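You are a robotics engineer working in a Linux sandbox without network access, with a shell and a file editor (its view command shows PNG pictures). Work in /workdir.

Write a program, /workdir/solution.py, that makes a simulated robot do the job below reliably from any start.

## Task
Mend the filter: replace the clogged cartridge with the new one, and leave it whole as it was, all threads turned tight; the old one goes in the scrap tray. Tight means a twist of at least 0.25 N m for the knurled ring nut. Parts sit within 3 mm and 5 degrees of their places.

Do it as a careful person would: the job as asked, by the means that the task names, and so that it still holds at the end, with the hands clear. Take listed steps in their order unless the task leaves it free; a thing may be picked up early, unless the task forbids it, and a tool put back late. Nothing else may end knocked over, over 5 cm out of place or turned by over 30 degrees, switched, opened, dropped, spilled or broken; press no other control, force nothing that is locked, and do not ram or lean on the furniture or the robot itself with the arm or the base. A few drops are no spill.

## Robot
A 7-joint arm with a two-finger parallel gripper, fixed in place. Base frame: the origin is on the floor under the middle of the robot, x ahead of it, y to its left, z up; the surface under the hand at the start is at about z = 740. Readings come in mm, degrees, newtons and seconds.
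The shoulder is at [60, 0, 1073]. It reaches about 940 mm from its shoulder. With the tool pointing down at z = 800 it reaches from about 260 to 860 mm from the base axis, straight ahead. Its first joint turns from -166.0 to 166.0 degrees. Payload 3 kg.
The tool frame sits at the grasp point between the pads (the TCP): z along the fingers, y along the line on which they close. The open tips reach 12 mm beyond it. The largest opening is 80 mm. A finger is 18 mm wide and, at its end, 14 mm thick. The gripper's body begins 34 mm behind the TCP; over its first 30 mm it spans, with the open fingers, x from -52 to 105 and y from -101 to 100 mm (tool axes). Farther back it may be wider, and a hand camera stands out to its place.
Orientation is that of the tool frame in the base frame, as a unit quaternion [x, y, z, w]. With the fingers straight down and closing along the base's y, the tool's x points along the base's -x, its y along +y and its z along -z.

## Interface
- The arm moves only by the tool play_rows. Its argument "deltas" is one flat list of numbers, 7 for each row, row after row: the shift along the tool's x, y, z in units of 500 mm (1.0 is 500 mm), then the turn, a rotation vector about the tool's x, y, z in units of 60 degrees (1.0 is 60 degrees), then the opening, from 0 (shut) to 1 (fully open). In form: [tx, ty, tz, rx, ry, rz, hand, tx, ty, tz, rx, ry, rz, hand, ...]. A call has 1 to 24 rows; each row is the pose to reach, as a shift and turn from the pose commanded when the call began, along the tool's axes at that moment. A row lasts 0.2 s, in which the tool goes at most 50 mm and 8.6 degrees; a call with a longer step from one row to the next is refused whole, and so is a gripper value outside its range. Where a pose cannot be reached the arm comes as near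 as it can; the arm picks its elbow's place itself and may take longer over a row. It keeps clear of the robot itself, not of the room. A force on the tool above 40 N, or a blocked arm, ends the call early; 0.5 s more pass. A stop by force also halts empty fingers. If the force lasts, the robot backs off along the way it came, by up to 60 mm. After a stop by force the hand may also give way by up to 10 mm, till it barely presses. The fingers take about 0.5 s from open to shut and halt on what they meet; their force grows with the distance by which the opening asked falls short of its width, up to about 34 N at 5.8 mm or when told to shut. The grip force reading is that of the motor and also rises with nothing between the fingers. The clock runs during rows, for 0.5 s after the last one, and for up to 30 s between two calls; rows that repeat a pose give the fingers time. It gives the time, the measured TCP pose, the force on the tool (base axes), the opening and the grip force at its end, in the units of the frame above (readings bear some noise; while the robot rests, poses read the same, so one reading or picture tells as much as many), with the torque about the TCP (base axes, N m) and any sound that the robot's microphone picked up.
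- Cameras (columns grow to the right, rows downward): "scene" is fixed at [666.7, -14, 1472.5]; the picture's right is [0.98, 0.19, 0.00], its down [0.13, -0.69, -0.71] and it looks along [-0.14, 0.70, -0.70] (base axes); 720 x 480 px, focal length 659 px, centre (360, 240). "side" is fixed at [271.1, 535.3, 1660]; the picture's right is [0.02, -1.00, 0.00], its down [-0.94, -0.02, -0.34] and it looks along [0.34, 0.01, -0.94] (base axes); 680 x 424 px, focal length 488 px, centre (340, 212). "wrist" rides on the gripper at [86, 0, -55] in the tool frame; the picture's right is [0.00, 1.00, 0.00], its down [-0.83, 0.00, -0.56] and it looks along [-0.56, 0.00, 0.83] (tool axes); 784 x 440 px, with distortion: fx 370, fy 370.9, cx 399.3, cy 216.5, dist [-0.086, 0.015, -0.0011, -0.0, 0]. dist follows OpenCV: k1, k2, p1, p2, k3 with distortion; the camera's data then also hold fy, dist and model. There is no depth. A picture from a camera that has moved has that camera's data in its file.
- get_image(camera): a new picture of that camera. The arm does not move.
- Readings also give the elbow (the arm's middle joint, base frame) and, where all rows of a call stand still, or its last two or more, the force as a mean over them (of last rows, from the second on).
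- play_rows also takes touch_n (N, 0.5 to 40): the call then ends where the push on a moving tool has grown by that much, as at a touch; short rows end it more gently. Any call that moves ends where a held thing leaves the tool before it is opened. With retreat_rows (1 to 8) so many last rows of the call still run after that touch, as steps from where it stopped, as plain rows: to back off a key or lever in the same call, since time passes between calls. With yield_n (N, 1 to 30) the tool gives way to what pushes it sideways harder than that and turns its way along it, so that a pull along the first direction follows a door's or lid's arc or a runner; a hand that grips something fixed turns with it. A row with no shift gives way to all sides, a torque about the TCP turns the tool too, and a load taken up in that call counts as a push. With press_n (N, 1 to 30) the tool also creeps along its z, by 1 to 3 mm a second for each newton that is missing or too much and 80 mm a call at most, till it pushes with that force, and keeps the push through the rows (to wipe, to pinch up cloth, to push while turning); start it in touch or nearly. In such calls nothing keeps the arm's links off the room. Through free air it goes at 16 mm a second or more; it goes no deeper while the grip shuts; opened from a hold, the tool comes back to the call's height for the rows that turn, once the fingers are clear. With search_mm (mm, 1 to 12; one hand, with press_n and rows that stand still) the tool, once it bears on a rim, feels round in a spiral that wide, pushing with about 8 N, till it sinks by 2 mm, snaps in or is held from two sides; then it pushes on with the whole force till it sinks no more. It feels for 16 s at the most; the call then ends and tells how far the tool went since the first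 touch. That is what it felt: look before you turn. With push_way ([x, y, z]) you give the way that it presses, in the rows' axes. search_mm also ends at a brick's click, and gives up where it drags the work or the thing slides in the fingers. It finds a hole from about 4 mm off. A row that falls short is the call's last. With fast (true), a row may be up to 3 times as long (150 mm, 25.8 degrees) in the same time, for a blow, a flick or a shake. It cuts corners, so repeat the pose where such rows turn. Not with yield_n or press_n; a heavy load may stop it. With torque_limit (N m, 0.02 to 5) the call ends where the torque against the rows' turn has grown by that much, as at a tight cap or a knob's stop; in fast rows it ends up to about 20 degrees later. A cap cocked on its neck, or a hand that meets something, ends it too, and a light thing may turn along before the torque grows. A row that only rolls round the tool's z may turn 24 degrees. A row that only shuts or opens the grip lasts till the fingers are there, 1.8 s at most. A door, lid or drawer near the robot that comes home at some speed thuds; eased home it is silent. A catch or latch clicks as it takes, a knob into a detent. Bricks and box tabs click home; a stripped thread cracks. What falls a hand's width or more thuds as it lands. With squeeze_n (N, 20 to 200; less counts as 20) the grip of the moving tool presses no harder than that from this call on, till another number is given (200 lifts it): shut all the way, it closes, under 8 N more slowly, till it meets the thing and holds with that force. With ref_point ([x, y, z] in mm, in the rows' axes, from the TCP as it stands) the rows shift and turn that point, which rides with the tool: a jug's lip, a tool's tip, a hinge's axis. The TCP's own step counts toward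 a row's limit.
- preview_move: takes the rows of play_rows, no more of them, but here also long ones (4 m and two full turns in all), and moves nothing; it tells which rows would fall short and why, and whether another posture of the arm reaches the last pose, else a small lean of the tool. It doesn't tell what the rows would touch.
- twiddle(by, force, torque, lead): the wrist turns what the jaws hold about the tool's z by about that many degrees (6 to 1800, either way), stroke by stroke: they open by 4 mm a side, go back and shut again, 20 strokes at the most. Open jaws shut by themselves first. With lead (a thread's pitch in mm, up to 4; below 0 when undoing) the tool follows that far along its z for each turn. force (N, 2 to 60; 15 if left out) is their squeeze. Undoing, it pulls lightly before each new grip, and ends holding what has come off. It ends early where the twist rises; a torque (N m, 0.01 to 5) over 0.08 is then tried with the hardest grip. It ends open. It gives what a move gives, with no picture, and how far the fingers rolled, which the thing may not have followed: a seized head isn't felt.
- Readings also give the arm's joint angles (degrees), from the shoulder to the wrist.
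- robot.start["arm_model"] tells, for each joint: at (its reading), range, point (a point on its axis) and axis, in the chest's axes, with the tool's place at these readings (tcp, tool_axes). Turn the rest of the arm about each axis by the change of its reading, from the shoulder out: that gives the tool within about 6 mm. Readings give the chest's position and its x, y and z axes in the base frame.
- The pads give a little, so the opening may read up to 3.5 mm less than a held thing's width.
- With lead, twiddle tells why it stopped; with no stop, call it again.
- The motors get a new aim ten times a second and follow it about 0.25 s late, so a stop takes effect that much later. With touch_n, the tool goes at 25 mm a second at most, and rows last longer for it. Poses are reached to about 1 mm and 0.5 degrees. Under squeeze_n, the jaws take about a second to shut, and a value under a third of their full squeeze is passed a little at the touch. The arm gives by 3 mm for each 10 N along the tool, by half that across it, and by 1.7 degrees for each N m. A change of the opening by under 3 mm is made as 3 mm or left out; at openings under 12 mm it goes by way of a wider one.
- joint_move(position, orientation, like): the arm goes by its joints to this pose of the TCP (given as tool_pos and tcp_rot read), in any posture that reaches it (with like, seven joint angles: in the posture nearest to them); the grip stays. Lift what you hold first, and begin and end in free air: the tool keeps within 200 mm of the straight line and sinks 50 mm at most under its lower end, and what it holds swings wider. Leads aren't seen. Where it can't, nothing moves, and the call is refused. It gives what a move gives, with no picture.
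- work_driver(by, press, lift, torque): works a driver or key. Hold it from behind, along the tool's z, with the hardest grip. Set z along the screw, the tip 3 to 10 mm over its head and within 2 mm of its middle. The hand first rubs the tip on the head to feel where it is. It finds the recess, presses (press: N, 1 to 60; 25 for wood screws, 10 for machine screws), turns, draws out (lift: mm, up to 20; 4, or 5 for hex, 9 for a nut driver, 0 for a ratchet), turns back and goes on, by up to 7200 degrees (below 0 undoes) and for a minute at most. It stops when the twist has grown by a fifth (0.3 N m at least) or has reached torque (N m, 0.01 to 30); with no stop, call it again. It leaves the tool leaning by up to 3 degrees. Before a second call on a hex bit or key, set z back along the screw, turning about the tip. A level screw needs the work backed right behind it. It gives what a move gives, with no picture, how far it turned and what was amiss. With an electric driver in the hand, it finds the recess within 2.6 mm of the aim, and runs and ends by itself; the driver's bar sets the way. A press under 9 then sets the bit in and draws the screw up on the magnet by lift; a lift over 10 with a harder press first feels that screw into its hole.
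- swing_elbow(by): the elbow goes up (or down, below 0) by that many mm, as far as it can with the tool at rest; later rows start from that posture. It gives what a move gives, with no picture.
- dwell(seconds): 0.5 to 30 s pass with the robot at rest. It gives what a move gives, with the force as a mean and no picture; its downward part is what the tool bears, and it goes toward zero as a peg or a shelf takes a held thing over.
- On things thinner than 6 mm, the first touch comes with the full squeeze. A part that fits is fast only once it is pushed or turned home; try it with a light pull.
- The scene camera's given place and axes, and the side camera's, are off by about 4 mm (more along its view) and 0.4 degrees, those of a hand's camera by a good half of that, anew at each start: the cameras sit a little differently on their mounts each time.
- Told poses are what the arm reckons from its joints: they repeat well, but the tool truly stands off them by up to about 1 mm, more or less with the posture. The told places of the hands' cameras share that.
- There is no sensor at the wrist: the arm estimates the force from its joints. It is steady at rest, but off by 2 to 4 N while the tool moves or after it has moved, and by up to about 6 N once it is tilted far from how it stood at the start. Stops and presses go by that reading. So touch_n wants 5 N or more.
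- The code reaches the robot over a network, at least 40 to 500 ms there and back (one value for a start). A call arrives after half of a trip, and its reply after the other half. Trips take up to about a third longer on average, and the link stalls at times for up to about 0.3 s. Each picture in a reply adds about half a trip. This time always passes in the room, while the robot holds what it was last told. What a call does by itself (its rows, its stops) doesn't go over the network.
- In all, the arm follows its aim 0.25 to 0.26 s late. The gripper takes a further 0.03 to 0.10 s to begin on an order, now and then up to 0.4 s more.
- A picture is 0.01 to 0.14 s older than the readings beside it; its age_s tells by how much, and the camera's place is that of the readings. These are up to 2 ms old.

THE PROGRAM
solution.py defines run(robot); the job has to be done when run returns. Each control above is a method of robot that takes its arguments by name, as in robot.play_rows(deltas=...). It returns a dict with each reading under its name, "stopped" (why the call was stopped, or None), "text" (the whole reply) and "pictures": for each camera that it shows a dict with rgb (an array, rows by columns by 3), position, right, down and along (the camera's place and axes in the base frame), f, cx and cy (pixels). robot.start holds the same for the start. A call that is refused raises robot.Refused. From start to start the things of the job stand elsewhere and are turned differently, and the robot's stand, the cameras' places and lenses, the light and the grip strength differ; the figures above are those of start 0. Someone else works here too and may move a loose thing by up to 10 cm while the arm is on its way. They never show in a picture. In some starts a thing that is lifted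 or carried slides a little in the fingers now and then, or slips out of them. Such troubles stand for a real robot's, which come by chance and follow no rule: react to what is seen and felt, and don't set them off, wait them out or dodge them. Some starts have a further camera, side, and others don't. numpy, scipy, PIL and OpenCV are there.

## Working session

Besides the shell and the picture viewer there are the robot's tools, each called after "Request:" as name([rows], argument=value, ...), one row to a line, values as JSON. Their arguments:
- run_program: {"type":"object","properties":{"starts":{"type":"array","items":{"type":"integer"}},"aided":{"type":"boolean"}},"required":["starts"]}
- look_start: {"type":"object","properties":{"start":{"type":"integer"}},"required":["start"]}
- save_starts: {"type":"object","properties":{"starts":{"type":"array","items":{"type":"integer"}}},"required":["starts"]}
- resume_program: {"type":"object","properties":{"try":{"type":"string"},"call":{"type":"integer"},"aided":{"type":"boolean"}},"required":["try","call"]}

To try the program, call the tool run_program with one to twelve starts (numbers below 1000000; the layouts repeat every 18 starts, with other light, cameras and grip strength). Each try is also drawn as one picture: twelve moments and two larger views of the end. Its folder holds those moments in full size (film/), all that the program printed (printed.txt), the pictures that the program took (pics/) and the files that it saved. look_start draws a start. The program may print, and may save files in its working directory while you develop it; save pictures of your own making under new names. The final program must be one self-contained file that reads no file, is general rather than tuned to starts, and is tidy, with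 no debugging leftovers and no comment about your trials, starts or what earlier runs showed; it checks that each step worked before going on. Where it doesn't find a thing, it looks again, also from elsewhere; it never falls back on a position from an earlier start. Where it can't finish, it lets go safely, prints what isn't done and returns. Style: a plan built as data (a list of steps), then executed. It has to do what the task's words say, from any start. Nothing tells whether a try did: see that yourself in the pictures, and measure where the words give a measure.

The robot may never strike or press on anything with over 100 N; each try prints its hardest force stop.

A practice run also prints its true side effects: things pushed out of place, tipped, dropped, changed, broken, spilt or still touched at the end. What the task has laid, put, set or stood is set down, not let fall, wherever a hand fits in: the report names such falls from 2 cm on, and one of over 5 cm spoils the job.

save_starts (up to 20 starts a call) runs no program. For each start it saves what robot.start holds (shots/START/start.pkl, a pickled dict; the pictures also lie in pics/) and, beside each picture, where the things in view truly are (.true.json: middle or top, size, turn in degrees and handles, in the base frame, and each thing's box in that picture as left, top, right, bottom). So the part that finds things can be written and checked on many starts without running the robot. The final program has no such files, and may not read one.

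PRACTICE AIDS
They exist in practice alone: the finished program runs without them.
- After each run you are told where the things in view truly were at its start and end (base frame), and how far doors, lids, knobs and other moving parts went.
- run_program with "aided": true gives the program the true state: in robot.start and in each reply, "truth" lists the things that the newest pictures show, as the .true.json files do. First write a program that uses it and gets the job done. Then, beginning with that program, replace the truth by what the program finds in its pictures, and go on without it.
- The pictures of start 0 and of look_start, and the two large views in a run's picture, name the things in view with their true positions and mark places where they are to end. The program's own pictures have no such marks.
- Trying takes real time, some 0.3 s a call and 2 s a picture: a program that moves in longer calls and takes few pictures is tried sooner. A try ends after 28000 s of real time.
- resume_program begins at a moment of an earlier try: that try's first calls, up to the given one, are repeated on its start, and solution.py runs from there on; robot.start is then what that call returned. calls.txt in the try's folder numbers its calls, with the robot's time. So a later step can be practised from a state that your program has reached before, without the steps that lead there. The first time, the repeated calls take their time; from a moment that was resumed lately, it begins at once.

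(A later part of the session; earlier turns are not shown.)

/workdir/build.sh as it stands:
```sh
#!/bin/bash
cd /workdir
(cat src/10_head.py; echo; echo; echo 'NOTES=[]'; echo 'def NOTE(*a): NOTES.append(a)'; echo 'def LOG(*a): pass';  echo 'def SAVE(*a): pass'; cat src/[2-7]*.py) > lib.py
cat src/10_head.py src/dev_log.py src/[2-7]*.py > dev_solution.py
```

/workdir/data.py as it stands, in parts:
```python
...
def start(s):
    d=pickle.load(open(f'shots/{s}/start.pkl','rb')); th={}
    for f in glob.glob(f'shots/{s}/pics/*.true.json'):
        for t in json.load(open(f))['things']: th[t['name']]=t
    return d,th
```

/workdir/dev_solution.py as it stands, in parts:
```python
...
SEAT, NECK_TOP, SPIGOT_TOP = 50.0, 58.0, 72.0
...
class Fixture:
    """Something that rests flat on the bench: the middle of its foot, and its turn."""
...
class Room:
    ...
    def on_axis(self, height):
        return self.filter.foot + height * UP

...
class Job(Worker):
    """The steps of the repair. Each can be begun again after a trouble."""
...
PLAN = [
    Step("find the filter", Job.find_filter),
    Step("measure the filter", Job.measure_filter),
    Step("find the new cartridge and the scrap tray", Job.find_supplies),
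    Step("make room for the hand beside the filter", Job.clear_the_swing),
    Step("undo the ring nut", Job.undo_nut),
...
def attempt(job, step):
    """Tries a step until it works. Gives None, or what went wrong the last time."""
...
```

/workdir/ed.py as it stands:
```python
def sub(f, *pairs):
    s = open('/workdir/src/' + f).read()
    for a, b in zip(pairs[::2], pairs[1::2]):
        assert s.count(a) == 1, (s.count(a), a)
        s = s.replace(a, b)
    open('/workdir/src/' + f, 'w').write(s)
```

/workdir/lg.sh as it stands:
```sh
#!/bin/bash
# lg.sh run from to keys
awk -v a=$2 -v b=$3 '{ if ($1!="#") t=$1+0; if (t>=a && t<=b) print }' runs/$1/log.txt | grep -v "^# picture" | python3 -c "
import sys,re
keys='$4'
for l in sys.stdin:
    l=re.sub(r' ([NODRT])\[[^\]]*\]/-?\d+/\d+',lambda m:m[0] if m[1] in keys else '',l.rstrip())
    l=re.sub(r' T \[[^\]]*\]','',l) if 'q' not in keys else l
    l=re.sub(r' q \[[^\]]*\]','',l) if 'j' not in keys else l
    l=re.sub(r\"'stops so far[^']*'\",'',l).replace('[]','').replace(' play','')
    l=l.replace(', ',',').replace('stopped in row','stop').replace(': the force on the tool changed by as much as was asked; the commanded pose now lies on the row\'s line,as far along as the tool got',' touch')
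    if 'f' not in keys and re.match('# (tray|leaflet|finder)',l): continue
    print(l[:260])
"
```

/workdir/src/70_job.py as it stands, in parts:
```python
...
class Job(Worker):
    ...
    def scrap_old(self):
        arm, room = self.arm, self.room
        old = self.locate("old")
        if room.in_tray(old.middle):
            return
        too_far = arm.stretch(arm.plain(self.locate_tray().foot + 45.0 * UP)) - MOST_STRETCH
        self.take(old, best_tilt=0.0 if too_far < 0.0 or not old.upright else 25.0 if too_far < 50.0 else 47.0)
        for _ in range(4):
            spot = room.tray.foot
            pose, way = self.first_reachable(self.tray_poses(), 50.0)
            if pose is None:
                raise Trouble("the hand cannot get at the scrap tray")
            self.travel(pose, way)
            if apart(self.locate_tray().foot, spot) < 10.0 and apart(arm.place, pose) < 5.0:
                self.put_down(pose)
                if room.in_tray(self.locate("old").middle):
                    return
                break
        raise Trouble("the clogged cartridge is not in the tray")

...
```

```bash
cd /workdir; sed -n 388,440p runs/019_start109/log.txt > runs/tmp/log.txt; ./lg.sh tmp 0 9999 Rq; sed -n 219,300p runs/019_start105/log.txt > runs/tmp/log.txt; ./lg.sh tmp 0 9999 j | head -60
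```

```text
# step turn the ring nut tight
599.7 [640.2,-49.3,901.5,188.9,0.1] d [-0.4,-0.4,-0.2] F [-0.5,1.0,-0.5] T [0.0,0.09,-0.12] w 72.0 g 0.0  R[640,-50,804]/141/0
603.4 [648.7,-0.5,907.8,260.1,55.0] d [-0.2,-0.1,-0.3] F [2.1,1.6,0.9] T [-0.17,-0.03,-0.59] w 72.0 g 0.1  R[640,-50,804]/141/0
604.8 [647.8,-5.5,832.8,260.1,55.0] d [-0.2,-0.6,-0.2] F [1.2,1.3,1.8] T [-0.12,-0.09,-0.36] w 72.0 g 0.1  R[640,-50,804]/141/0
607.2 [641.1,-43.9,807.8,260.1,55.0] d [-0.0,0.1,0.4] F [1.7,3.8,1.7] T [-0.18,-0.08,-0.22] w 72.0 g 0.0 {'touch_n': 10.0} R[640,-50,804]/141/0
610.0 [634.9,-46.8,807.8,330.1,55.0] d [-0.5,-0.1,-0.1] F [0.8,1.2,-0.3] T [-0.07,0.54,-0.55] w 72.0 g 0.1  R[640,-50,804]/141/0
613.5 [641.1,-43.9,807.4,260.1,55.0] d [0.1,0.5,0.1] F [1.0,4.2,2.2] T [-0.12,-0.44,-0.43] w 59.0 g 33.8 {'torque_limit': 0.7} R[640,-50,804]/72/0
614.6 [641.1,-43.9,811.4,260.1,55.0] d [0.1,0.5,-3.9] F [3.6,3.5,-8.6] T [-0.08,-0.55,-0.44] w 59.0 g 33.4  R[640,-50,804]/72/0
615.6 [641.1,-43.9,807.4,260.1,55.0] d [0.1,0.5,0.1] F [-0.1,2.8,2.2] T [-0.05,-0.48,-0.43] w 59.0 g 33.4  R[640,-50,804]/72/0
618.6 [634.9,-46.8,807.4,330.1,55.0] d [-0.1,0.3,0.3] F [0.8,0.2,0.6] T [0.1,0.26,-0.27] w 72.0 g 0.1  R[640,-50,804]/71/0
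622.2 [641.1,-43.9,807.0,260.1,55.0] d [0.2,0.1,0.4] F [0.8,0.9,1.5] T [-0.26,-0.28,-0.33] w 58.7 g 33.8 {'torque_limit': 0.7} R[640,-50,804]/1/0
625.2 [634.9,-46.8,807.0,330.1,55.0] d [0.3,0.3,0.2] F [1.4,1.6,0.7] T [0.02,0.34,-0.36] w 71.6 g 0.0  R[640,-50,804]/1/0
628.5 [641.1,-43.9,806.6,260.1,55.0] d [0.1,0.1,0.6] F [0.8,0.9,2.0] T [-0.39,-0.37,-0.4] w 59.4 g 33.5 {'torque_limit': 0.7} R[640,-50,803]/-69/0
631.4 [634.9,-46.8,806.6,330.1,55.0] d [0.3,0.4,0.1] F [0.7,0.8,-0.7] T [-0.02,-0.06,-0.28] w 72.4 g 0.2  R[640,-50,803]/-69/0
634.8 [641.1,-43.9,806.2,260.1,55.0] d [0.2,-0.2,0.2] F [0.4,0.0,2.7] T [-0.23,-0.33,-0.59] w 59.0 g 33.4 {'torque_limit': 0.7} R[640,-50,803]/-139/0
637.9 [634.9,-46.8,806.2,330.1,55.0] d [-0.2,-0.3,0.3] F [0.9,0.8,1.0] T [0.06,0.32,-0.48] w 72.4 g 0.1  R[640,-50,803]/-139/0
641.5 [641.1,-43.9,805.8,260.1,55.0] d [-0.0,0.1,0.1] F [-1.3,0.3,3.2] T [-0.37,-0.53,-0.17] w 59.4 g 33.3 {'torque_limit': 0.7} R[640,-50,803]/151/0
644.3 [634.9,-46.8,805.8,330.1,55.0] d [0.4,-0.2,0.7] F [0.2,-0.3,0.8] T [0.18,0.19,-0.28] w 72.4 g 0.0  R[640,-50,803]/151/0
647.8 [641.1,-43.9,805.4,260.1,55.0] d [-0.0,-0.6,-0.5] F [-0.4,1.3,0.7] T [-0.41,-0.18,-0.23] w 59.8 g 33.0 {'torque_limit': 0.7} R[640,-50,802]/81/0
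650.9 [634.9,-46.8,805.4,330.1,55.0] d [0.0,0.2,-0.2] F [-0.3,0.5,0.6] T [0.09,0.16,-0.34] w 71.6 g 0.0  R[640,-50,802]/81/0
654.5 [641.1,-43.9,805.1,260.1,55.0] d [0.2,-0.1,-0.2] F [-1.5,1.4,2.1] T [-0.15,-0.32,-0.28] w 59.4 g 33.5 {'torque_limit': 0.7} R[640,-50,802]/11/0
658.2 [634.9,-46.8,805.1,330.1,55.0] d [-0.6,0.4,0.4] F [0.5,1.0,0.6] T [-0.05,0.08,-0.43] w 72.4 g 0.0  R[640,-50,802]/11/0
661.5 [641.1,-43.9,804.7,260.1,55.0] d [-0.1,-0.5,0.0] F [0.7,0.9,2.3] T [-0.21,-0.31,-0.39] w 59.0 g 33.0 {'torque_limit': 0.7} R[640,-50,801]/-60/0
664.7 [634.9,-46.8,804.7,330.1,55.0] d [0.5,-0.2,-0.5] F [-0.3,1.6,0.0] T [-0.07,0.13,-0.38] w 72.4 g 0.0  R[640,-50,801]/-60/0
668.3 [641.1,-43.9,804.3,260.1,55.0] d [-0.3,-0.4,0.6] F [0.9,2.6,2.4] T [-0.33,-0.23,-0.06] w 59.4 g 33.7 {'torque_limit': 0.7} R[640,-50,801]/-130/0
671.3 [634.9,-46.8,804.3,330.1,55.0] d [-0.4,0.2,0.0] F [1.5,1.0,0.2] T [-0.03,0.09,-0.62] w 72.4 g 0.0  R[640,-50,801]/-130/0
674.7 [641.1,-43.9,803.9,260.1,55.0] d [-0.0,0.1,0.1] F [1.1,2.0,1.6] T [-0.27,-0.34,-0.36] w 58.7 g 33.4 {'torque_limit': 0.7} R[640,-50,801]/160/0
677.8 [634.9,-46.8,803.9,330.1,55.0] d [0.3,-0.1,0.6] F [1.3,1.0,1.6] T [0.15,0.2,-0.5] w 71.6 g 0.1  R[640,-50,801]/160/0
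681.4 [641.1,-43.9,803.5,260.1,55.0] d [-0.1,0.2,0.2] F [2.9,2.5,2.6] T [-0.23,-0.3,-0.37] w 58.7 g 33.2 {'torque_limit': 0.7} R[640,-50,800]/90/0
684.9 [634.9,-46.8,803.5,330.1,55.0] d [0.1,-0.1,0.4] F [0.6,0.7,0.8] T [0.04,0.17,-0.38] w 71.6 g 0.0  R[640,-50,800]/90/0
688.6 [641.1,-43.9,803.1,260.1,55.0] d [-0.1,-0.4,0.6] F [1.0,0.9,3.7] T [-0.11,-0.33,-0.48] w 59.4 g 34.2 {'torque_limit': 0.7} R[640,-50,800]/20/0
691.4 [634.9,-46.8,803.1,330.1,55.0] d [-0.5,-0.1,0.2] F [1.5,-0.1,0.6] T [0.11,0.15,-0.5] w 72.4 g 0.1  R[640,-50,800]/20/0
695.1 [641.1,-43.9,802.7,260.1,55.0] d [0.1,0.1,0.3] F [-0.9,3.4,2.6] T [-0.37,-0.35,-0.37] w 59.4 g 33.6 {'torque_limit': 0.7} R[640,-50,799]/-50/0
698.0 [634.9,-46.8,802.7,330.1,55.0] d [0.6,0.5,-0.1] F [-0.2,0.7,0.6] T [0.22,0.06,-0.26] w 72.4 g 0.0  R[640,-50,799]/-50/0
701.7 [641.1,-43.9,802.3,260.1,55.0] d [-0.0,-0.1,0.4] F [2.2,2.6,1.8] T [-0.36,-0.49,-0.32] w 59.4 g 33.4 {'torque_limit': 0.7} R[640,-50,799]/-120/0
704.8 [634.9,-46.8,802.3,330.1,55.0] d [0.5,-0.3,-0.0] F [0.6,-0.2,0.2] T [0.2,0.1,-0.28] w 72.4 g 0.0  R[640,-50,799]/-120/0
708.2 [641.1,-43.9,801.9,260.1,55.0] d [-0.0,-0.6,-0.2] F [1.3,0.1,1.9] T [-0.11,-0.48,-0.34] w 59.8 g 33.1 {'torque_limit': 0.7} R[640,-50,799]/170/0
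711.5 [634.9,-46.8,801.9,330.1,55.0] d [0.1,-0.4,-0.2] F [0.3,1.1,0.4] T [-0.06,0.17,-0.37] w 71.6 g 0.1  R[640,-50,799]/170/0
715.3 [641.1,-43.9,801.6,260.1,55.0] d [-0.0,0.2,-0.2] F [-0.9,2.7,1.3] T [-0.22,-0.36,-0.28] w 59.4 g 33.6 {'torque_limit': 0.7} R[640,-50,798]/99/0
718.9 [634.9,-46.8,801.6,330.1,55.0] d [1.4,1.9,0.9] F [0.3,0.9,-0.2] T [-0.01,0.06,-0.5] w 72.4 g 0.1  R[640,-50,798]/99/0
719.9 [641.1,-43.9,801.2,260.1,55.0] d [-4.8,-1.0,1.3] F [0.3,0.8,-0.1] T [-0.01,0.05,-0.5] w 65.5 g 0.0 {'torque_limit': 0.7} R[640,-50,798]/99/0 ['out of reach,approached as far as the arm can: row 1 (row 1: joint 6 at its end (1 is at the shoulder); short b
720.9 [636.3,-44.9,802.5,329.0,54.7] d [-0.9,0.2,1.1] F [0.7,-0.3,0.0] T [0.15,-0.07,-0.47] w 72.4 g 0.0  R[640,-50,798]/99/0
722.9 [597.2,-24.0,901.6,329.0,55.0] d [-0.4,0.5,1.2] F [1.1,1.8,-0.6] T [0.11,0.02,-0.44] w 72.4 g 0.1  R[640,-50,798]/99/0
# trouble the fingers did not get hold of the nut
726.6 elbow [597.2,-24.0,901.6,329.0,55.0] d [0.4,0.3,1.5] F [0.7,0.3,-0.8] T [0.02,-0.01,-0.41] w 72.4 g 0.1  R[640,-50,798]/99/0 ['out of reach,approached as far as the arm can: row 1']
732.2 [513.7,-49.8,901.6,180.0,2.3] d [-0.3,1.1,2.4] F [0.8,0.4,-0.1] T [-0.05,0.13,0.0] w 72.4 g 0.1  R[640,-50,798]/99/0
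734.0 [510.1,-50.9,1050.5,173.5,0.0] d [0.6,1.7,3.1] F [1.1,-0.7,-1.6] T [0.16,0.06,-0.31] w 72.4 g 0.1  R[640,-50,798]/99/0
736.1 elbow [510.4,-50.1,1052.0,173.5,0.0] d [1.0,0.5,1.2] F [0.4,-0.1,-0.6] T [0.07,-0.07,-0.21] w 72.4 g 0.0  R[640,-50,798]/99/0 ['out of reach,approached as far as the arm can: row 1']
# step turn the ring nut tight
737.1 [510.4,-50.1,1052.0,173.5,0.0] d [1.0,0.7,1.4] F [0.5,0.1,-0.7] T [0.04,-0.06,-0.2] w 72.4 g 0.0  R[640,-50,798]/99/0
738.0 elbow [510.4,-50.1,1052.0,173.5,0.0] d [1.0,0.7,1.4] F [0.4,0.2,-0.7] T [0.05,-0.06,-0.21] w 72.4 g 0.0  R[640,-50,798]/99/0 ['out of reach,approached as far as the arm can: row 1']
743.4 [635.6,0.0,901.6,275.1,55.0] d [0.8,-0.3,0.1] F [0.1,0.6,1.3] T [-0.1,-0.03,-0.44] w 72.4 g 0.1  R[640,-50,798]/99/0
744.8 [636.1,-5.0,826.6,275.1,55.0] d [-0.7,-0.4,-0.2] F [1.1,1.1,1.1] T [-0.2,0.0,-0.28] w 72.4 g 0.1  R[640,-50,798]/99/0
# step put the clogged cartridge in the scrap tray
# take old [593.8 523.3 830.5 149.4  25. ] 4.0 30.0
399.8 [593.8,523.3,900.5,149.4,25.0] d [-0.2,0.1,-0.6] F [0.1,0.1,-1.4] w 79.8 g 0.1 q [47,55,-15,59,36,79,56] 
401.1 [593.7,523.3,900.2,149.4,25.0] d [-0.3,0.3,-0.2] F [0.2,0.0,-1.3] w 54.0 g 0.0 q [47,55,-15,59,36,79,56] 
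402.1 [593.8,523.3,875.5,149.4,25.0] d [-0.3,-0.2,0.1] F [-0.5,0.5,-0.8] w 54.0 g 0.1 q [47,57,-15,59,37,77,56] 
404.4 [593.8,523.3,830.5,149.4,25.0] d [-0.5,-0.3,0.1] F [0.9,0.5,-1.0] w 54.0 g 0.1 q [47,61,-14,59,37,74,54] {'touch_n': 8.0}
406.8 [593.8,523.3,830.5,149.4,25.0] d [-0.5,-0.3,0.0] F [0.9,0.5,-1.1] w 29.6 g 44.2 q [47,61,-14,59,37,74,54] 
408.0 [593.8,523.3,845.5,149.4,25.0] d [-0.2,0.1,0.1] F [-0.7,0.6,-2.0] w 29.6 g 43.7 q [47,60,-14,59,37,75,55] {'touch_n': 15.0}
409.4 [593.8,523.3,885.5,149.4,25.0] d [-0.5,-0.1,0.2] F [0.4,-1.6,-1.8] w 29.6 g 43.9 q [47,56,-14,59,36,77,56] 
# no way [493. 687. 834. 373.  25.]
# no way [493. 687. 834. 418.  25.]
# no way [483. 681. 834. 388.  25.]
# no way [503. 694. 834. 387.  25.]
# no way [481. 706. 834. 434.  25.]
# no way [505. 669. 834. 356.  25.]
# no way [485. 684. 832. 418.   7.]
# no way [496. 666. 832. 432.   7.]
# no way [489. 686. 833. 373.  43.]
# no way [489. 687. 833. 358.  43.]
# no way [480. 679. 833. 388.  43.]
# no way [500. 692. 833. 387.  43.]
# no way [477. 706. 833. 359.  43.]
# no way [501. 669. 833. 356.  43.]
# trouble the hand cannot get at the scrap tray
# aside [431.3 541.1 780.5 145.5  25. ]
429.0 [431.3,541.1,812.5,145.5,25.0] d [-0.6,-0.3,0.2] F [-0.1,0.1,-1.2] w 29.6 g 44.0 q [61,41,-12,97,44,52,55] 
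432.4 [431.3,541.1,768.5,145.5,25.0] d [0.0,-0.2,12.3] F [-0.3,1.8,-0.5] w 29.4 g 43.2 q [60,45,-11,96,45,50,53] {'touch_n': 7.0} ["stop 14 touch"]
# put old dz 0.3
433.4 [431.3,540.9,780.8,145.5,25.1] d [0.0,0.0,-0.1] F [-0.4,1.7,-0.7] w 53.5 g 0.1 q [60,45,-11,96,45,50,53] 
434.9 [431.3,540.9,865.5,145.5,25.1] d [-0.3,-0.1,-0.5] F [-0.2,-0.1,-1.8] w 53.5 g 0.1 q [61,36,-12,99,40,55,58] 
439.5 [499.9,433.4,1050.5,224.6,0.0] d [0.0,0.1,-0.4] F [0.2,-0.8,-2.5] w 53.5 g 0.0 q [57,13,-14,104,3,62,-2] 
# step put the clogged cartridge in the scrap tray
440.7 [499.9,433.4,1050.3,224.6,0.0] d [-0.1,0.1,0.1] F [0.5,-0.5,-2.0] w 79.6 g 0.0 q [57,13,-14,104,3,62,-2] 
443.9 [431.5,540.8,865.5,200.5,0.0] d [-0.4,0.4,-0.2] F [0.3,0.4,-1.3] w 79.6 g 0.0 q [70,34,-16,102,12,45,27] 
447.7 [431.5,540.8,865.5,280.5,0.0] d [0.5,0.3,0.3] F [0.4,-0.4,-2.1] w 79.6 g 0.1 q [57,33,-1,102,1,43,-45] 
# take old [432.  540.2 780.5 235.5  25. ] 4.0 30.0
455.3 [432.0,540.2,850.5,235.5,25.0] d [-0.5,0.2,-0.1] F [-0.1,-1.7,-2.3] w 79.6 g 0.1 q [61,50,-8,72,6,82,-3] 
# still 0.7
456.9 [431.7,540.3,850.4,235.5,25.0] d [-0.2,-0.0,-0.2] F [-0.1,-1.6,-2.4] w 53.5 g 0.0 q [61,50,-8,72,6,82,-3] 
457.9 [432.0,540.2,825.5,235.5,25.0] d [0.0,-0.3,0.4] F [-0.8,-0.1,-1.1] w 53.5 g 0.0 q [61,52,-8,72,6,80,-3] 
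460.3 [432.0,540.2,780.5,235.5,25.0] d [0.0,-0.4,-0.2] F [0.5,-0.5,-2.0] w 53.5 g 0.0 q [60,57,-7,70,6,77,-3] {'touch_n': 8.0}
462.2 [432.0,540.2,780.5,235.5,25.0] d [-0.2,-0.4,-0.2] F [0.5,-0.2,-2.1] w 29.4 g 44.1 q [61,57,-9,70,7,77,-3] 
463.4 [432.0,540.2,795.5,235.5,25.0] d [0.4,-0.5,-0.5] F [-0.4,-1.0,-2.5] w 29.4 g 44.0 q [61,55,-9,71,7,78,-3] {'touch_n': 15.0}
464.4 [432.0,540.2,815.5,235.5,25.0] d [0.0,-0.3,0.0] F [0.3,-0.8,-3.6] w 29.4 g 43.6 q [61,53,-9,71,7,80,-3] 
470.2 [492.5,686.1,834.3,372.8,25.1] d [-0.7,-0.9,-0.8] F [-0.3,0.0,-1.2] w 29.4 g 43.8 q [58,58,3,67,-32,40,-110] 
475.6 [492.5,686.1,772.3,372.8,25.1] d [-0.1,0.2,12.2] F [1.2,0.4,0.4] w 29.4 g 44.0 q [58,64,2,64,-33,38,-109] {'touch_n': 7.0} ["stop 20 touch"]
# put old dz 0.2
476.6 [492.4,686.3,784.5,372.7,25.0] d [0.0,0.0,-0.1] F [1.0,0.5,-0.3] w 53.3 g 0.0 q [58,64,2,64,-33,38,-109] 
478.0 [492.4,686.3,865.5,372.7,25.0] d [0.1,-0.6,-0.9] F [-0.1,-1.7,-1.8] w 53.3 g 0.0 q [57,55,4,68,-32,42,-111] 
479.2 [492.4,686.3,865.5,372.7,25.0] d [0.1,-0.5,-0.8] F [1.0,-0.2,-0.3] w 80.0 g 0.1 q [57,55,4,69,-32,42,-112] 
483.2 [514.1,588.7,865.5,282.8,0.0] d [0.8,-0.3,-0.2] F [0.0,-0.3,-2.4] w 80.0 g 0.1 q [50,48,3,75,-2,55,-49] 
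487.1 [418.2,655.1,865.5,202.8,0.0] d [-0.8,-0.8,-1.1] F [0.9,-0.7,-0.8] w 80.0 g 0.0 q [68,49,-10,74,9,56,33] 
```

```bash
cd /workdir; python3 - <<'E'
from ed import sub
sub('70_job.py','else 25.0 if too_far < 50.0 else 47.0)','else -31.0)')
E
./build.sh; grep -n " 39[0-9]\.\| 38[0-9]\." runs/019_start105/calls.txt | head -20; ls runs/019_start105 | head -20; cat t_grip.py | head -50
```

```text
192:192 380.4 s play_rows
193:193 381.7 s play_rows
194:194 382.8 s swing_elbow
195:195 384.1 s play_rows
196:196 384.2 s preview_move
197:197 386.2 s play_rows
198:198 386.3 s get_image
199:199 386.6 s preview_move
200:200 390.0 s play_rows
201:201 390.1 s get_image
202:202 391.8 s get_image
203:203 392.0 s get_image
204:204 393.9 s get_image
205:205 394.1 s get_image
206:206 394.4 s get_image
207:207 395.0 s preview_move
208:208 399.8 s play_rows
calls.txt
film
film.png
log.txt
p001_look_wrist.pkl
p002_look_scene.pkl
p003_look_side.pkl
p004_look_wrist.pkl
p005_look_scene.pkl
p006_look_side.pkl
p007_look_wrist.pkl
p008_look_scene.pkl
p009_look_side.pkl
p010_look_scene.pkl
p011_look_side.pkl
p012_look_wrist.pkl
p013_look_wrist.pkl
p014_look_wrist.pkl
p015_look_scene.pkl
p016_look_side.pkl
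from lib import *
import time
class W(Worker):
    def __init__(s):
        s.room=Room(); s.room.filter=Fixture(np.array([594.,382,740]),-45.); s.room.tray=Fixture(np.array([426.,487,740]),-40.)
        a=s.arm=Arm.__new__(Arm); a.shoulder=np.array([60.,0,1073]); s.held=None
    def first_reachable(s,poses,h): return (poses[0],[1]) if poses else (None,None)
    def travel(s,*a): raise StopIteration
rng=np.random.default_rng(0)
from collections import Counter
for kind,others in (('old',{'dome':Part('dome',np.array([504.,289,740]))}),('new',{'dome':Part('dome',np.array([504.,289,740]))}),('dome',{'new':Part('new',np.array([594.,382,790]))})):
    C=Counter(); t=time.time()
    for i in range(150):
        w=W(); w.room.parts=dict(others)
        f=PartFinder([],kind,w.room)
        while True:
            x,y,_=w.room.filter.world([rng.uniform(-150,150),rng.uniform(-150,120),0]); p=f.lying(x,y,rng.uniform(0,360))
            if w.room.distance(p.skin(),('bench',)).min()>-3.5: break
        NOTES.clear()
        try: w.take(p,to_stand=kind!='old')
        except StopIteration:
            n=NOTES[-1]; h=p.in_hand(n[2][:3],hand_axes(n[2])); C[(n[3],n[4],bool(h.can_stand))]+=1
        except Trouble: C['none']+=1; print(w.room.filter.local(p.middle).round(), round(bearing(p.axis)+45))
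    print(kind,dict(C),(time.time()-t)/150)
```

```bash
cd /workdir; cat > mkres.py <<'E'
#!/usr/bin/env python3
"""mkres.py run first_step last_step 'python for extra set-up' : writes solution.py that resumes"""
import sys,re,subprocess
import numpy as np
run,first,last=sys.argv[1],int(sys.argv[2]),int(sys.argv[3]); extra=sys.argv[4] if len(sys.argv)>4 else ''
subprocess.run('./build.sh')
log=open(f'runs/{run}/log.txt').read().split('\n')
num=lambda s:[float(v) for v in re.findall(r'-?\d+\.?\d*(?:e[-+]?\d+)?',s)]
foot=num([l for l in log if l.startswith('# felt')][-1]); yaw=num([l for l in log if l.startswith('# refined')][-1])[-1]
off=[l for l in log if l.startswith('# offsets')][-1][10:]
tray=[l for l in log if l.startswith('# tray')]
src=open('dev_solution.py').read()+f'''

def run(robot):
    from numpy import array
    job = Job(robot)
    room = job.room
    room.filter = Fixture(np.array({foot}), {yaw})
    job.offsets = {off}
    job.undone = 2030.0
    job.arm.opening = 0.0 if robot.start["grip_force"] > 5 else job.arm.opening
    seat = room.on_axis(SEAT)
    {extra}
    for step in PLAN[{first}:{last}+1]:
        fault = attempt(job, step)
        if fault:
            print('Not done', step.task, fault)
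            if step.vital:
                return
'''
open('solution.py','w').write(src)
E
chmod +x mkres.py; ./mkres.py 019_start105 6 6 "room.parts={'old':Part('old',seat)}; job.see_surroundings(job.look_around())"; tail -22 solution.py
```

```text
            missed = PLAN[number:] if step.vital else [step]
            print(f"Not done: {'; '.join(each.task for each in missed)} ({fault}).")
            if step.vital:
                return


def run(robot):
    from numpy import array
    job = Job(robot)
    room = job.room
    room.filter = Fixture(np.array([593.8, 523.3, 740.5]), 313.75)
    job.offsets = {'wrist': array([ 2.  ,  5.25, -6.25]), 'scene': array([ 3. ,  5. , -0.5]), 'side': array([0., 0., 0.])}
    job.undone = 2030.0
    job.arm.opening = 0.0 if robot.start["grip_force"] > 5 else job.arm.opening
    seat = room.on_axis(SEAT)
    room.parts={'old':Part('old',seat)}; job.see_surroundings(job.look_around())
    for step in PLAN[6:6+1]:
        fault = attempt(job, step)
        if fault:
            print('Not done', step.task, fault)
            if step.vital:
                return
```

Request:
resume_program(try="019_start105", call=203, aided=true)

```text
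start 105: the program ran to its end; ended at 437 s after 42 calls; force stops 0; side effects: none; picture: runs/020_start105/film.png
truly, at the start (base frame, mm): new cartridge middle [688.0, 402.0, 767.0], turned -92.0 degrees; filter dome middle [594.0, 523.0, 827.0], turned -45.0 degrees; knurled ring nut middle [594.0, 523.0, 793.0], turned -45.0 degrees; clogged cartridge middle [594.0, 523.0, 817.0], turned -45.0 degrees; oilf scrap top [491.0, 680.0, 744.0], turned -54.0 degrees
truly, at the end (base frame, mm): new cartridge middle [688.0, 402.0, 767.0], turned -92.0 degrees; filter dome middle [501.0, 434.0, 777.0], turned -46.0 degrees; knurled ring nut middle [501.0, 434.0, 749.0], turned 159.0 degrees; clogged cartridge middle [518.0, 687.0, 771.0], turned -47.0 degrees; oilf scrap top [491.0, 680.0, 744.0], turned -54.0 degrees; scrap tray middle [491.0, 680.0, 754.0], turned -54.0 degrees; leaflet middle [878.0, 618.0, 873.0], turned -26.0 degrees
```

```bash
cd /workdir; ./lg.sh 020_start105 0 9999 j | head -50; grep -h "# offsets" runs/019*/log.txt
```

```text
# step put the clogged cartridge in the scrap tray
# take old [593.8 523.3 830.5 194.4 -31. ] 4.0 30.0
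401.3 [593.8,523.3,900.5,194.4,-31.0] d [-0.2,-0.5,0.1] F [0.1,1.1,-0.8] w 80.0 g 0.0 q [79,45,-37,99,17,17,26] 
402.5 [593.7,523.0,900.6,194.4,-31.0] d [0.0,0.1,0.2] F [-0.1,0.3,-1.5] w 54.0 g 0.0 q [79,45,-37,99,17,17,26] 
403.5 [593.8,523.3,875.5,194.4,-31.0] d [0.4,0.2,-0.4] F [-0.6,0.5,-1.4] w 54.0 g 0.1 q [78,48,-35,98,18,15,27] 
405.9 [593.8,523.3,830.5,194.4,-31.0] d [0.1,0.6,-0.1] F [-0.1,0.7,-0.2] w 54.0 g 0.1 q [75,52,-32,97,19,12,27] {'touch_n': 8.0}
407.7 [593.8,523.3,830.5,194.4,-31.0] d [0.0,0.6,0.0] F [0.0,0.6,-0.2] w 29.6 g 43.5 q [75,52,-32,97,19,12,27] 
408.9 [593.8,523.3,845.5,194.4,-31.0] d [0.3,0.3,0.0] F [0.8,0.2,-1.3] w 29.6 g 44.0 q [76,51,-33,97,18,13,27] {'touch_n': 15.0}
410.4 [593.8,523.3,885.5,194.4,-31.0] d [-0.1,0.5,-0.2] F [0.2,0.1,-2.3] w 29.6 g 44.5 q [78,46,-35,99,17,16,27] 
414.4 [492.1,688.0,834.5,192.9,-31.0] d [0.4,-0.1,0.2] F [0.0,-1.1,0.1] w 29.6 g 44.9 q [87,66,-39,72,16,32,48] 
416.8 [508.1,682.0,834.5,191.7,-31.0] d [-0.3,0.6,0.9] F [-0.6,-0.3,-1.0] w 29.6 g 44.0 q [85,66,-39,70,16,32,48] 
419.3 [518.1,686.0,834.5,191.3,-31.0] d [-0.1,-0.7,-0.4] F [0.2,-1.2,-1.2] w 29.6 g 44.1 q [84,68,-39,67,16,34,49] 
424.8 [518.1,686.0,772.5,191.3,-31.0] d [0.5,1.4,12.2] F [0.0,0.4,0.6] w 29.4 g 43.8 q [81,74,-37,62,16,32,51] {'touch_n': 7.0} ["stop 20 touch"]
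# put old dz 0.2
425.8 [518.6,687.4,784.7,191.3,-31.0] d [-0.8,-0.9,-0.3] F [0.4,0.0,-0.5] w 53.5 g 0.1 q [82,74,-37,62,16,32,51] 
427.1 [518.6,687.4,865.5,191.3,-31.0] d [0.0,-1.6,-0.5] F [0.8,0.0,-1.0] w 53.5 g 0.1 q [84,64,-38,68,14,35,48] 
428.7 elbow [518.6,687.4,865.5,191.3,-31.0] d [0.1,-1.3,0.0] F [0.2,-0.3,1.2] w 53.5 g 0.2 q [68,57,-14,67,-20,36,65]  ['out of reach,approached as far as the arm can: row 1']
429.9 [518.6,687.4,865.5,191.3,-31.0] d [-0.1,-1.0,-0.1] F [0.1,-0.3,1.2] w 79.6 g 0.1 q [68,57,-14,67,-19,36,65] 
432.0 [425.3,651.1,865.5,201.3,0.0] d [-0.5,-0.8,0.0] F [0.5,-0.7,-1.7] w 79.6 g 0.0 q [56,49,5,75,-4,56,41] 
435.9 [542.0,569.7,865.5,281.3,0.0] d [0.4,-0.5,-1.0] F [-0.8,-0.6,-1.2] w 79.6 g 0.1 q [36,50,18,74,-16,57,-43] 
# offsets {'wrist': array([0.5 , 2.25, 0.25]), 'scene': array([-2.  ,  0.  , -1.25]), 'side': array([0., 0., 0.])}
# offsets {'wrist': array([0.25, 0.5 , 0.  ]), 'scene': array([-3.75, -6.  ,  0.25]), 'side': array([0.  , 0.25, 0.  ])}
# offsets {'wrist': array([-1.  , -0.75,  1.5 ]), 'scene': array([-1.75, -0.25, -1.5 ]), 'side': array([-0.25, -0.5 ,  0.  ])}
# offsets {'wrist': array([ 1.  ,  2.75, -0.75]), 'scene': array([ 0.5, -2.5,  1. ]), 'side': array([0., 0., 0.])}
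# offsets {'wrist': array([ 2.,  2., -3.]), 'scene': array([ 0.75, -2.  , -1.25]), 'side': array([ 3.25, -0.5 , -0.75])}
# offsets {'wrist': array([ 2.  ,  5.25, -6.25]), 'scene': array([ 3. ,  5. , -0.5]), 'side': array([0., 0., 0.])}
# offsets {'wrist': array([ 1. ,  2. , -0.5]), 'scene': array([ 5.75, -8.  ,  0.75]), 'side': array([ 2.  , -0.75,  0.  ])}
# offsets {'wrist': array([-0.5,  1. , -6. ]), 'scene': array([ 4., -3., -1.]), 'side': array([0., 0., 0.])}
# offsets {'wrist': array([0.25, 0.  , 0.  ]), 'scene': array([-0.25, -2.  , -1.5 ]), 'side': array([0., 0., 0.])}
# offsets {'wrist': array([0.5 , 4.75, 2.5 ]), 'scene': array([-2.5 ,  8.25, -2.  ]), 'side': array([-0.5,  1. ,  0. ])}
# offsets {'wrist': array([-0.5,  2. ,  1. ]), 'scene': array([-1.75, -0.25, -0.25]), 'side': array([-0.25,  0.25,  0.  ])}
# offsets {'wrist': array([3.75, 2.  , 1.  ]), 'scene': array([-3.  , -0.75, -0.5 ]), 'side': array([ 0.  , -0.25,  0.  ])}
```

```bash
cd /workdir; grep -E "^# (tray|step|picture)" runs/020_start105/log.txt; for r in 100 101 102 103 104 105 106 107 108 109 110 111; do echo "== $r $(grep -m1 -o 'T\[[0-9, -]*\]/[-0-9]*' runs/019_start$r/log.txt)"; grep -E "^# tray" runs/019_start$r/log.txt | cut -c8- | tr '\n' ';' | sed 's/  */ /g' | cut -c1-420; echo; done
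```

```text
# picture 1 look wrist
# picture 2 look scene
# picture 3 look side
# tray 1.56 [492.  688.  740.5]
# step put the clogged cartridge in the scrap tray
# picture 4 look wrist
# picture 5 look scene
# picture 6 look side
# tray 1.56 [492.  688.  740.5]
# picture 7 look wrist
# picture 8 look scene
# picture 9 look side
# tray 1.21 [508.  682.  740.5]
# picture 10 look wrist
# picture 11 look scene
# picture 12 look side
# tray 1.0 [518.  686.  740.5]
# picture 13 look wrist
# picture 14 look scene
# picture 15 look side
# tray 0.84 [523.  683.  740.5]
# picture 16 look wrist
# picture 17 look wrist
# picture 18 look scene
# picture 19 look side
# tray 1.25 [492.  682.  740.5]
== 100 T[592, 420, 754]/-101
3.54 [594. 420. 740.];1.25 [595. 422. 740.5];1.57 [597. 425. 740.5];1.09 [597. 425. 740.5];1.23 [595. 420. 740.5];1.47 [593. 420. 740.5];1.3 [595. 427. 740.5];1.45 [594. 424. 740.5];1.22 [597. 423. 740.5];1.27 [593. 420. 740.5];

== 101 T[515, 508, 754]/-4
3.47 [518. 509. 740.];1.32 [516. 512. 741.];0.97 [518. 514. 741.];1.53 [516. 512. 741.];0.83 [515. 512. 741.];1.29 [515. 512. 741.];1.85 [516. 509. 741.];0.88 [520. 516. 741.];1.31 [516. 513. 741.];1.85 [515. 509. 741.];

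== 102 T[454, 628, 754]/-40
3.21 [456. 628. 740.];2.0 [456. 629. 740.];1.9 [456. 630. 740.];1.71 [456. 630. 740.];1.35 [456. 630. 740.];1.93 [454. 629. 740.];1.28 [456. 628. 740.];1.23 [456. 629. 740.];1.8 [456. 630. 740.];1.98 [454. 628. 740.];

== 103 T[476, 562, 754]/-9
2.6 [475. 561. 740.];1.24 [475. 567. 739.6];1.39 [476. 560. 739.6];1.39 [479. 560. 739.6];1.4 [475. 566. 739.6];1.92 [476. 562. 739.6];1.08 [477. 559. 739.6];1.19 [480. 559. 739.6];1.8 [475. 563. 739.6];

== 104 T[412, 497, 754]/-10
2.19 [414. 499. 740.];0.91 [413. 498. 741.];0.54 [413. 502. 741.];0.54 [412. 502. 741.];1.14 [412. 500. 741.];1.78 [412. 498. 741.];0.65 [414. 500. 741.];0.43 [414. 500. 741.];0.46 [414. 502. 741.];1.69 [412. 497. 741.];

== 105 T[491, 680, 754]/-54
2.61 [491. 684. 740.];1.44 [492. 684. 740.5];1.79 [494. 686. 740.5];1.55 [493. 687. 740.5];1.59 [493. 682. 740.5];1.12 [492. 686. 740.5];0.78 [494. 680. 740.5];1.81 [493. 682. 740.5];0.94 [495. 680. 740.5];1.54 [494. 685. 740.5];1.8 [493. 681. 740.5];

== 106 T[448, 552, 754]/-66
3.28 [448. 552. 740.];1.57 [449. 554. 740.5];0.69 [449. 552. 740.5];0.69 [448. 553. 740.5];1.11 [452. 552. 740.5];1.76 [449. 553. 740.5];0.88 [447. 553. 740.5];1.24 [450. 555. 740.5];0.7 [448. 553. 740.5];1.73 [449. 553. 740.5];

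== 107 T[410, 462, 754]/-55
3.34 [412. 462. 740.];1.59 [414. 464. 740.9];0.8 [411. 462. 740.9];0.8 [411. 462. 740.9];1.34 [412. 464. 740.9];2.05 [412. 463. 740.9];1.14 [411. 462. 740.9];1.17 [411. 462. 740.9];0.79 [410. 464. 740.9];1.92 [411. 463. 740.9];

== 108 T[424, 633, 754]/-73
3.76 [425. 634. 740.];1.78 [425. 634. 740.4];2.21 [427. 635. 740.4];2.02 [425. 635. 740.4];1.12 [427. 634. 740.4];1.75 [425. 634. 740.4];1.47 [428. 636. 740.4];1.57 [425. 635. 740.4];1.72 [425. 635. 740.4];1.56 [425. 635. 740.4];1.56 [426. 634. 740.4];1.93 [427. 635. 740.4];1.89 [425. 635. 740.4];

== 109 T[671, 145, 754]/-66
10.25 [678. 148. 746.];1.96 [676. 146. 740.5];1.34 [676. 146. 740.5];1.44 [676. 146. 740.5];0.9 [675. 147. 740.5];1.13 [675. 146. 740.5];1.92 [674. 145. 740.5];1.32 [676. 145. 740.5];1.22 [676. 146. 740.5];1.85 [673. 145. 740.5];

== 110 T[579, 111, 754]/-63
3.46 [584. 109. 740.];1.67 [586. 109. 740.2];0.58 [586. 111. 740.2];0.58 [586. 111. 740.2];1.13 [580. 111. 740.2];1.68 [579. 110. 740.2];0.96 [586. 107. 740.2];0.65 [586. 110. 740.2];1.65 [579. 110. 740.2];

== 111 T[426, 487, 754]/-40
3.23 [427. 490. 740.];1.83 [426. 494. 740.7];0.96 [424. 495. 740.7];0.89 [424. 496. 740.7];1.37 [428. 492. 740.7];1.95 [425. 488. 740.7];1.23 [424. 495. 740.7];0.92 [424. 495. 740.7];0.89 [425. 495. 740.7];1.95 [425. 488. 740.7];
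```

```bash
cd /workdir; cat pk.py | head -30; python3 pk.py v/t.png 3 0.7 'runs/020_start105/p00[7-9]*.pkl' 'runs/020_start105/p01[3-5]*.pkl'; grep -E "^# " runs/019_start109/log.txt | grep -v picture | head -24
```

```text
import sys,pickle,cv2,numpy as np,glob
# pk.py out cols scale pattern[:crop] ...
out,cols,sc=sys.argv[1],int(sys.argv[2]),float(sys.argv[3])
ims=[]
for a in sys.argv[4:]:
    f,*c=a.split(':')
    for g in sorted(glob.glob(f)):
        im=pickle.load(open(g,'rb'))['pic']['rgb'][:,:,::-1].copy()
        if c:
            x0,y0,x1,y1=map(int,c[0].split(',')); im=im[y0:y1,x0:x1]
        im=cv2.resize(im,None,fx=sc,fy=sc,interpolation=cv2.INTER_CUBIC if sc>1 else cv2.INTER_AREA)
        cv2.putText(im,g.split('/')[-2][4:]+' '+g.split('/')[-1][:-4],(3,12),0,.42,(255,0,255),1)
        ims.append(im)
H=max(i.shape[0] for i in ims);W=max(i.shape[1] for i in ims)
rows=-(-len(ims)//cols)
g=np.zeros((rows*H,cols*W,3),np.uint8)
for k,i in enumerate(ims): g[k//cols*H:k//cols*H+i.shape[0],k%cols*W:k%cols*W+i.shape[1]]=i
cv2.imwrite(out,g)
# step find the filter
# filter [642.  -48.8 740. ] 273.8
# shows 0.23228458090500267 0.23575663265283525
# filter [642.  -45.8 744. ] 276.0
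# shows 0.19536396632607828 0.06543686109298741
# filter [634.5 -47.2 746. ] 271.5
# shows 0.28412610031237934 0.3677593267292187
# tray 10.25 [678. 148. 746.]
# leaflet 6.76 [ 836.1 -113.9  746. ]
# finder new 18 | 0.01 [636.8 -40.8 823.5] 0 | 3.28 [543.6 -49.1 773.5] 0 | 1.72 [543.8 -57.9 761. ] 88
# step measure the filter
# refined [636.8 -49.  736.5] 270.5
# shows 0.305317710546005 0.44253833882345034
# felt [639.87 -49.76 740.5 ]
# felt [640.08 -49.8  740.5 ]
# offsets {'wrist': array([0.5 , 4.75, 2.5 ]), 'scene': array([-2.5 ,  8.25, -2.  ]), 'side': array([-0.5,  1. ,  0. ])}
# step find the new cartridge and the scrap tray
# tray 1.96 [676.  146.  740.5]
# leaflet 1.11 [ 840.5 -115.2  740.5]
# finder new 3 | 0.00 [644.1 -47.  818. ] 0 | 1.12 [538.7 -56.8 768. ] 0 | 0.39 [538.2 -58.8 755.5] 74
# step make room for the hand beside the filter
# finder new 2 | 0.03 [640.8 -49.5 818. ] 0 | 1.48 [539.1 -56.1 768. ] 0 | 0.53 [536.2 -52.7 755.5] 127
# finder leaning 1.55 [539.1 -56.5 770.6] [-0.05  0.01  1.  ]
# tray 1.34 [676.  146.  740.5]
```

View /workdir/v/t.png

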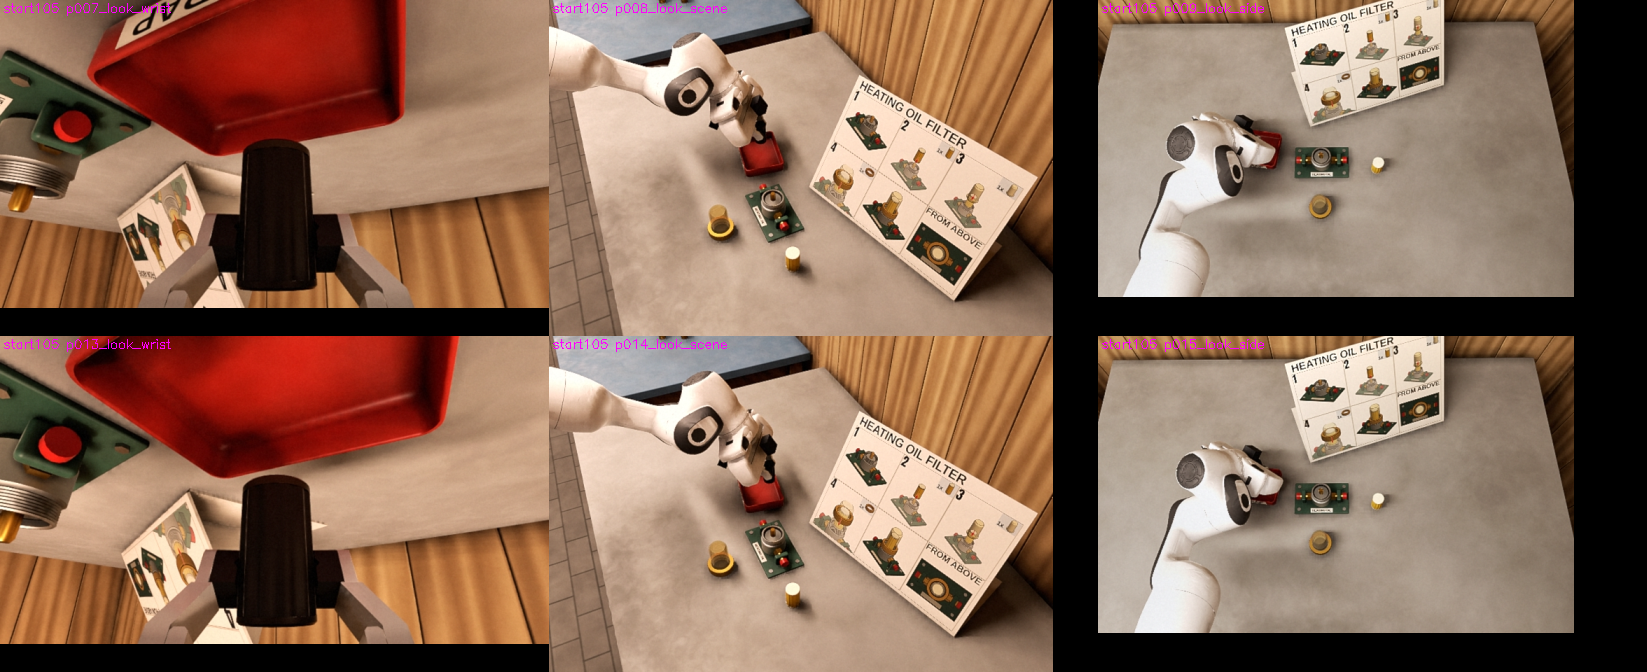

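```bash
cd /workdir; grep -h "^# shows" runs/019*/log.txt | awk '{printf "%.2f/%.2f ", $3,$4}'; echo; python3 pk.py v/t.png 3 0.7 'runs/019_start109/p00[1-6]*.pkl' 'runs/019_start109/p01[0-2]*.pkl'; cat t_filter.py
```

```text
0.31/0.48 0.26/0.41 0.33/0.44 0.33/0.49 0.32/0.46 0.31/0.49 0.34/0.47 0.33/0.48 0.34/0.48 0.32/0.46 0.27/0.44 0.26/0.43 0.29/0.45 0.31/0.49 0.30/0.46 0.33/0.48 0.33/0.44 0.32/0.48 0.23/0.24 0.20/0.07 0.28/0.37 0.31/0.44 0.31/0.48 0.30/0.46 0.34/0.44 0.31/0.45 
import sys,glob,time,pickle,numpy as np
from multiprocessing import Pool
import lib, data
from lib import *
class FakeRobot: pass
def arm_of(read):
    a=Arm.__new__(Arm); a.reading=read; a.shoulder=np.array([60.,0,1073]); return a
def mkview(pic,cam,read):
    so=arm_of(read).solids()
    return View(pic, so[:4] if cam=='wrist' else so)
def shot(s):
    d,th=data.start(s); out=[]
    T=th['filter dome']; c=np.array(T['centre'])
    for cams in (['wrist','scene','side'],['wrist','scene']):
        views=[mkview(d['pictures'][k],k,d) for k in cams if k in d['pictures']]
        t=time.process_time(); sc,pl=find_whole_filter(views); t=time.process_time()-t
        out.append('%d cams sc %.2f err %5.1f yaw %4.0f t %.1f'%(len(views),sc,apart(pl.foot,c),(pl.yaw-T['yaw']+90)%180-90,t))
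    return 'shot %2d '%s+' | '.join(out)
def runf(r):
    fs=sorted(glob.glob(r+'/p0*.pkl'))[:6]; D=[pickle.load(open(f,'rb')) for f in fs]
    T=[t for d in D for t in d['truth'] or [] if t['name']=='filter dome'][0]; c=np.array(T['centre'])
    views=[mkview(d['pic'],d['cam'],d['read']) for d in D]
    t=time.process_time(); sc,pl=find_whole_filter(views); t=time.process_time()-t
    tr=Fixture(np.array([c[0],c[1],740.]),T['yaw'])
    return '%s sc %.2f err %5.1f yaw %4.0f t %.1f'%(r,sc,apart(pl.foot,c),(pl.yaw-T['yaw']+90)%180-90,t)+' fresh %s truth %s'%(np.round(filter_matches(views[3:4])(pl),2),np.round(filter_matches(views[3:4])(tr),2))
if __name__=='__main__':
    with Pool(4) as p:
        for l in p.imap(shot,range(38)): print(l)
        for l in p.imap(runf,sorted(glob.glob('runs/01[5-9]_*'))): print(l)
```

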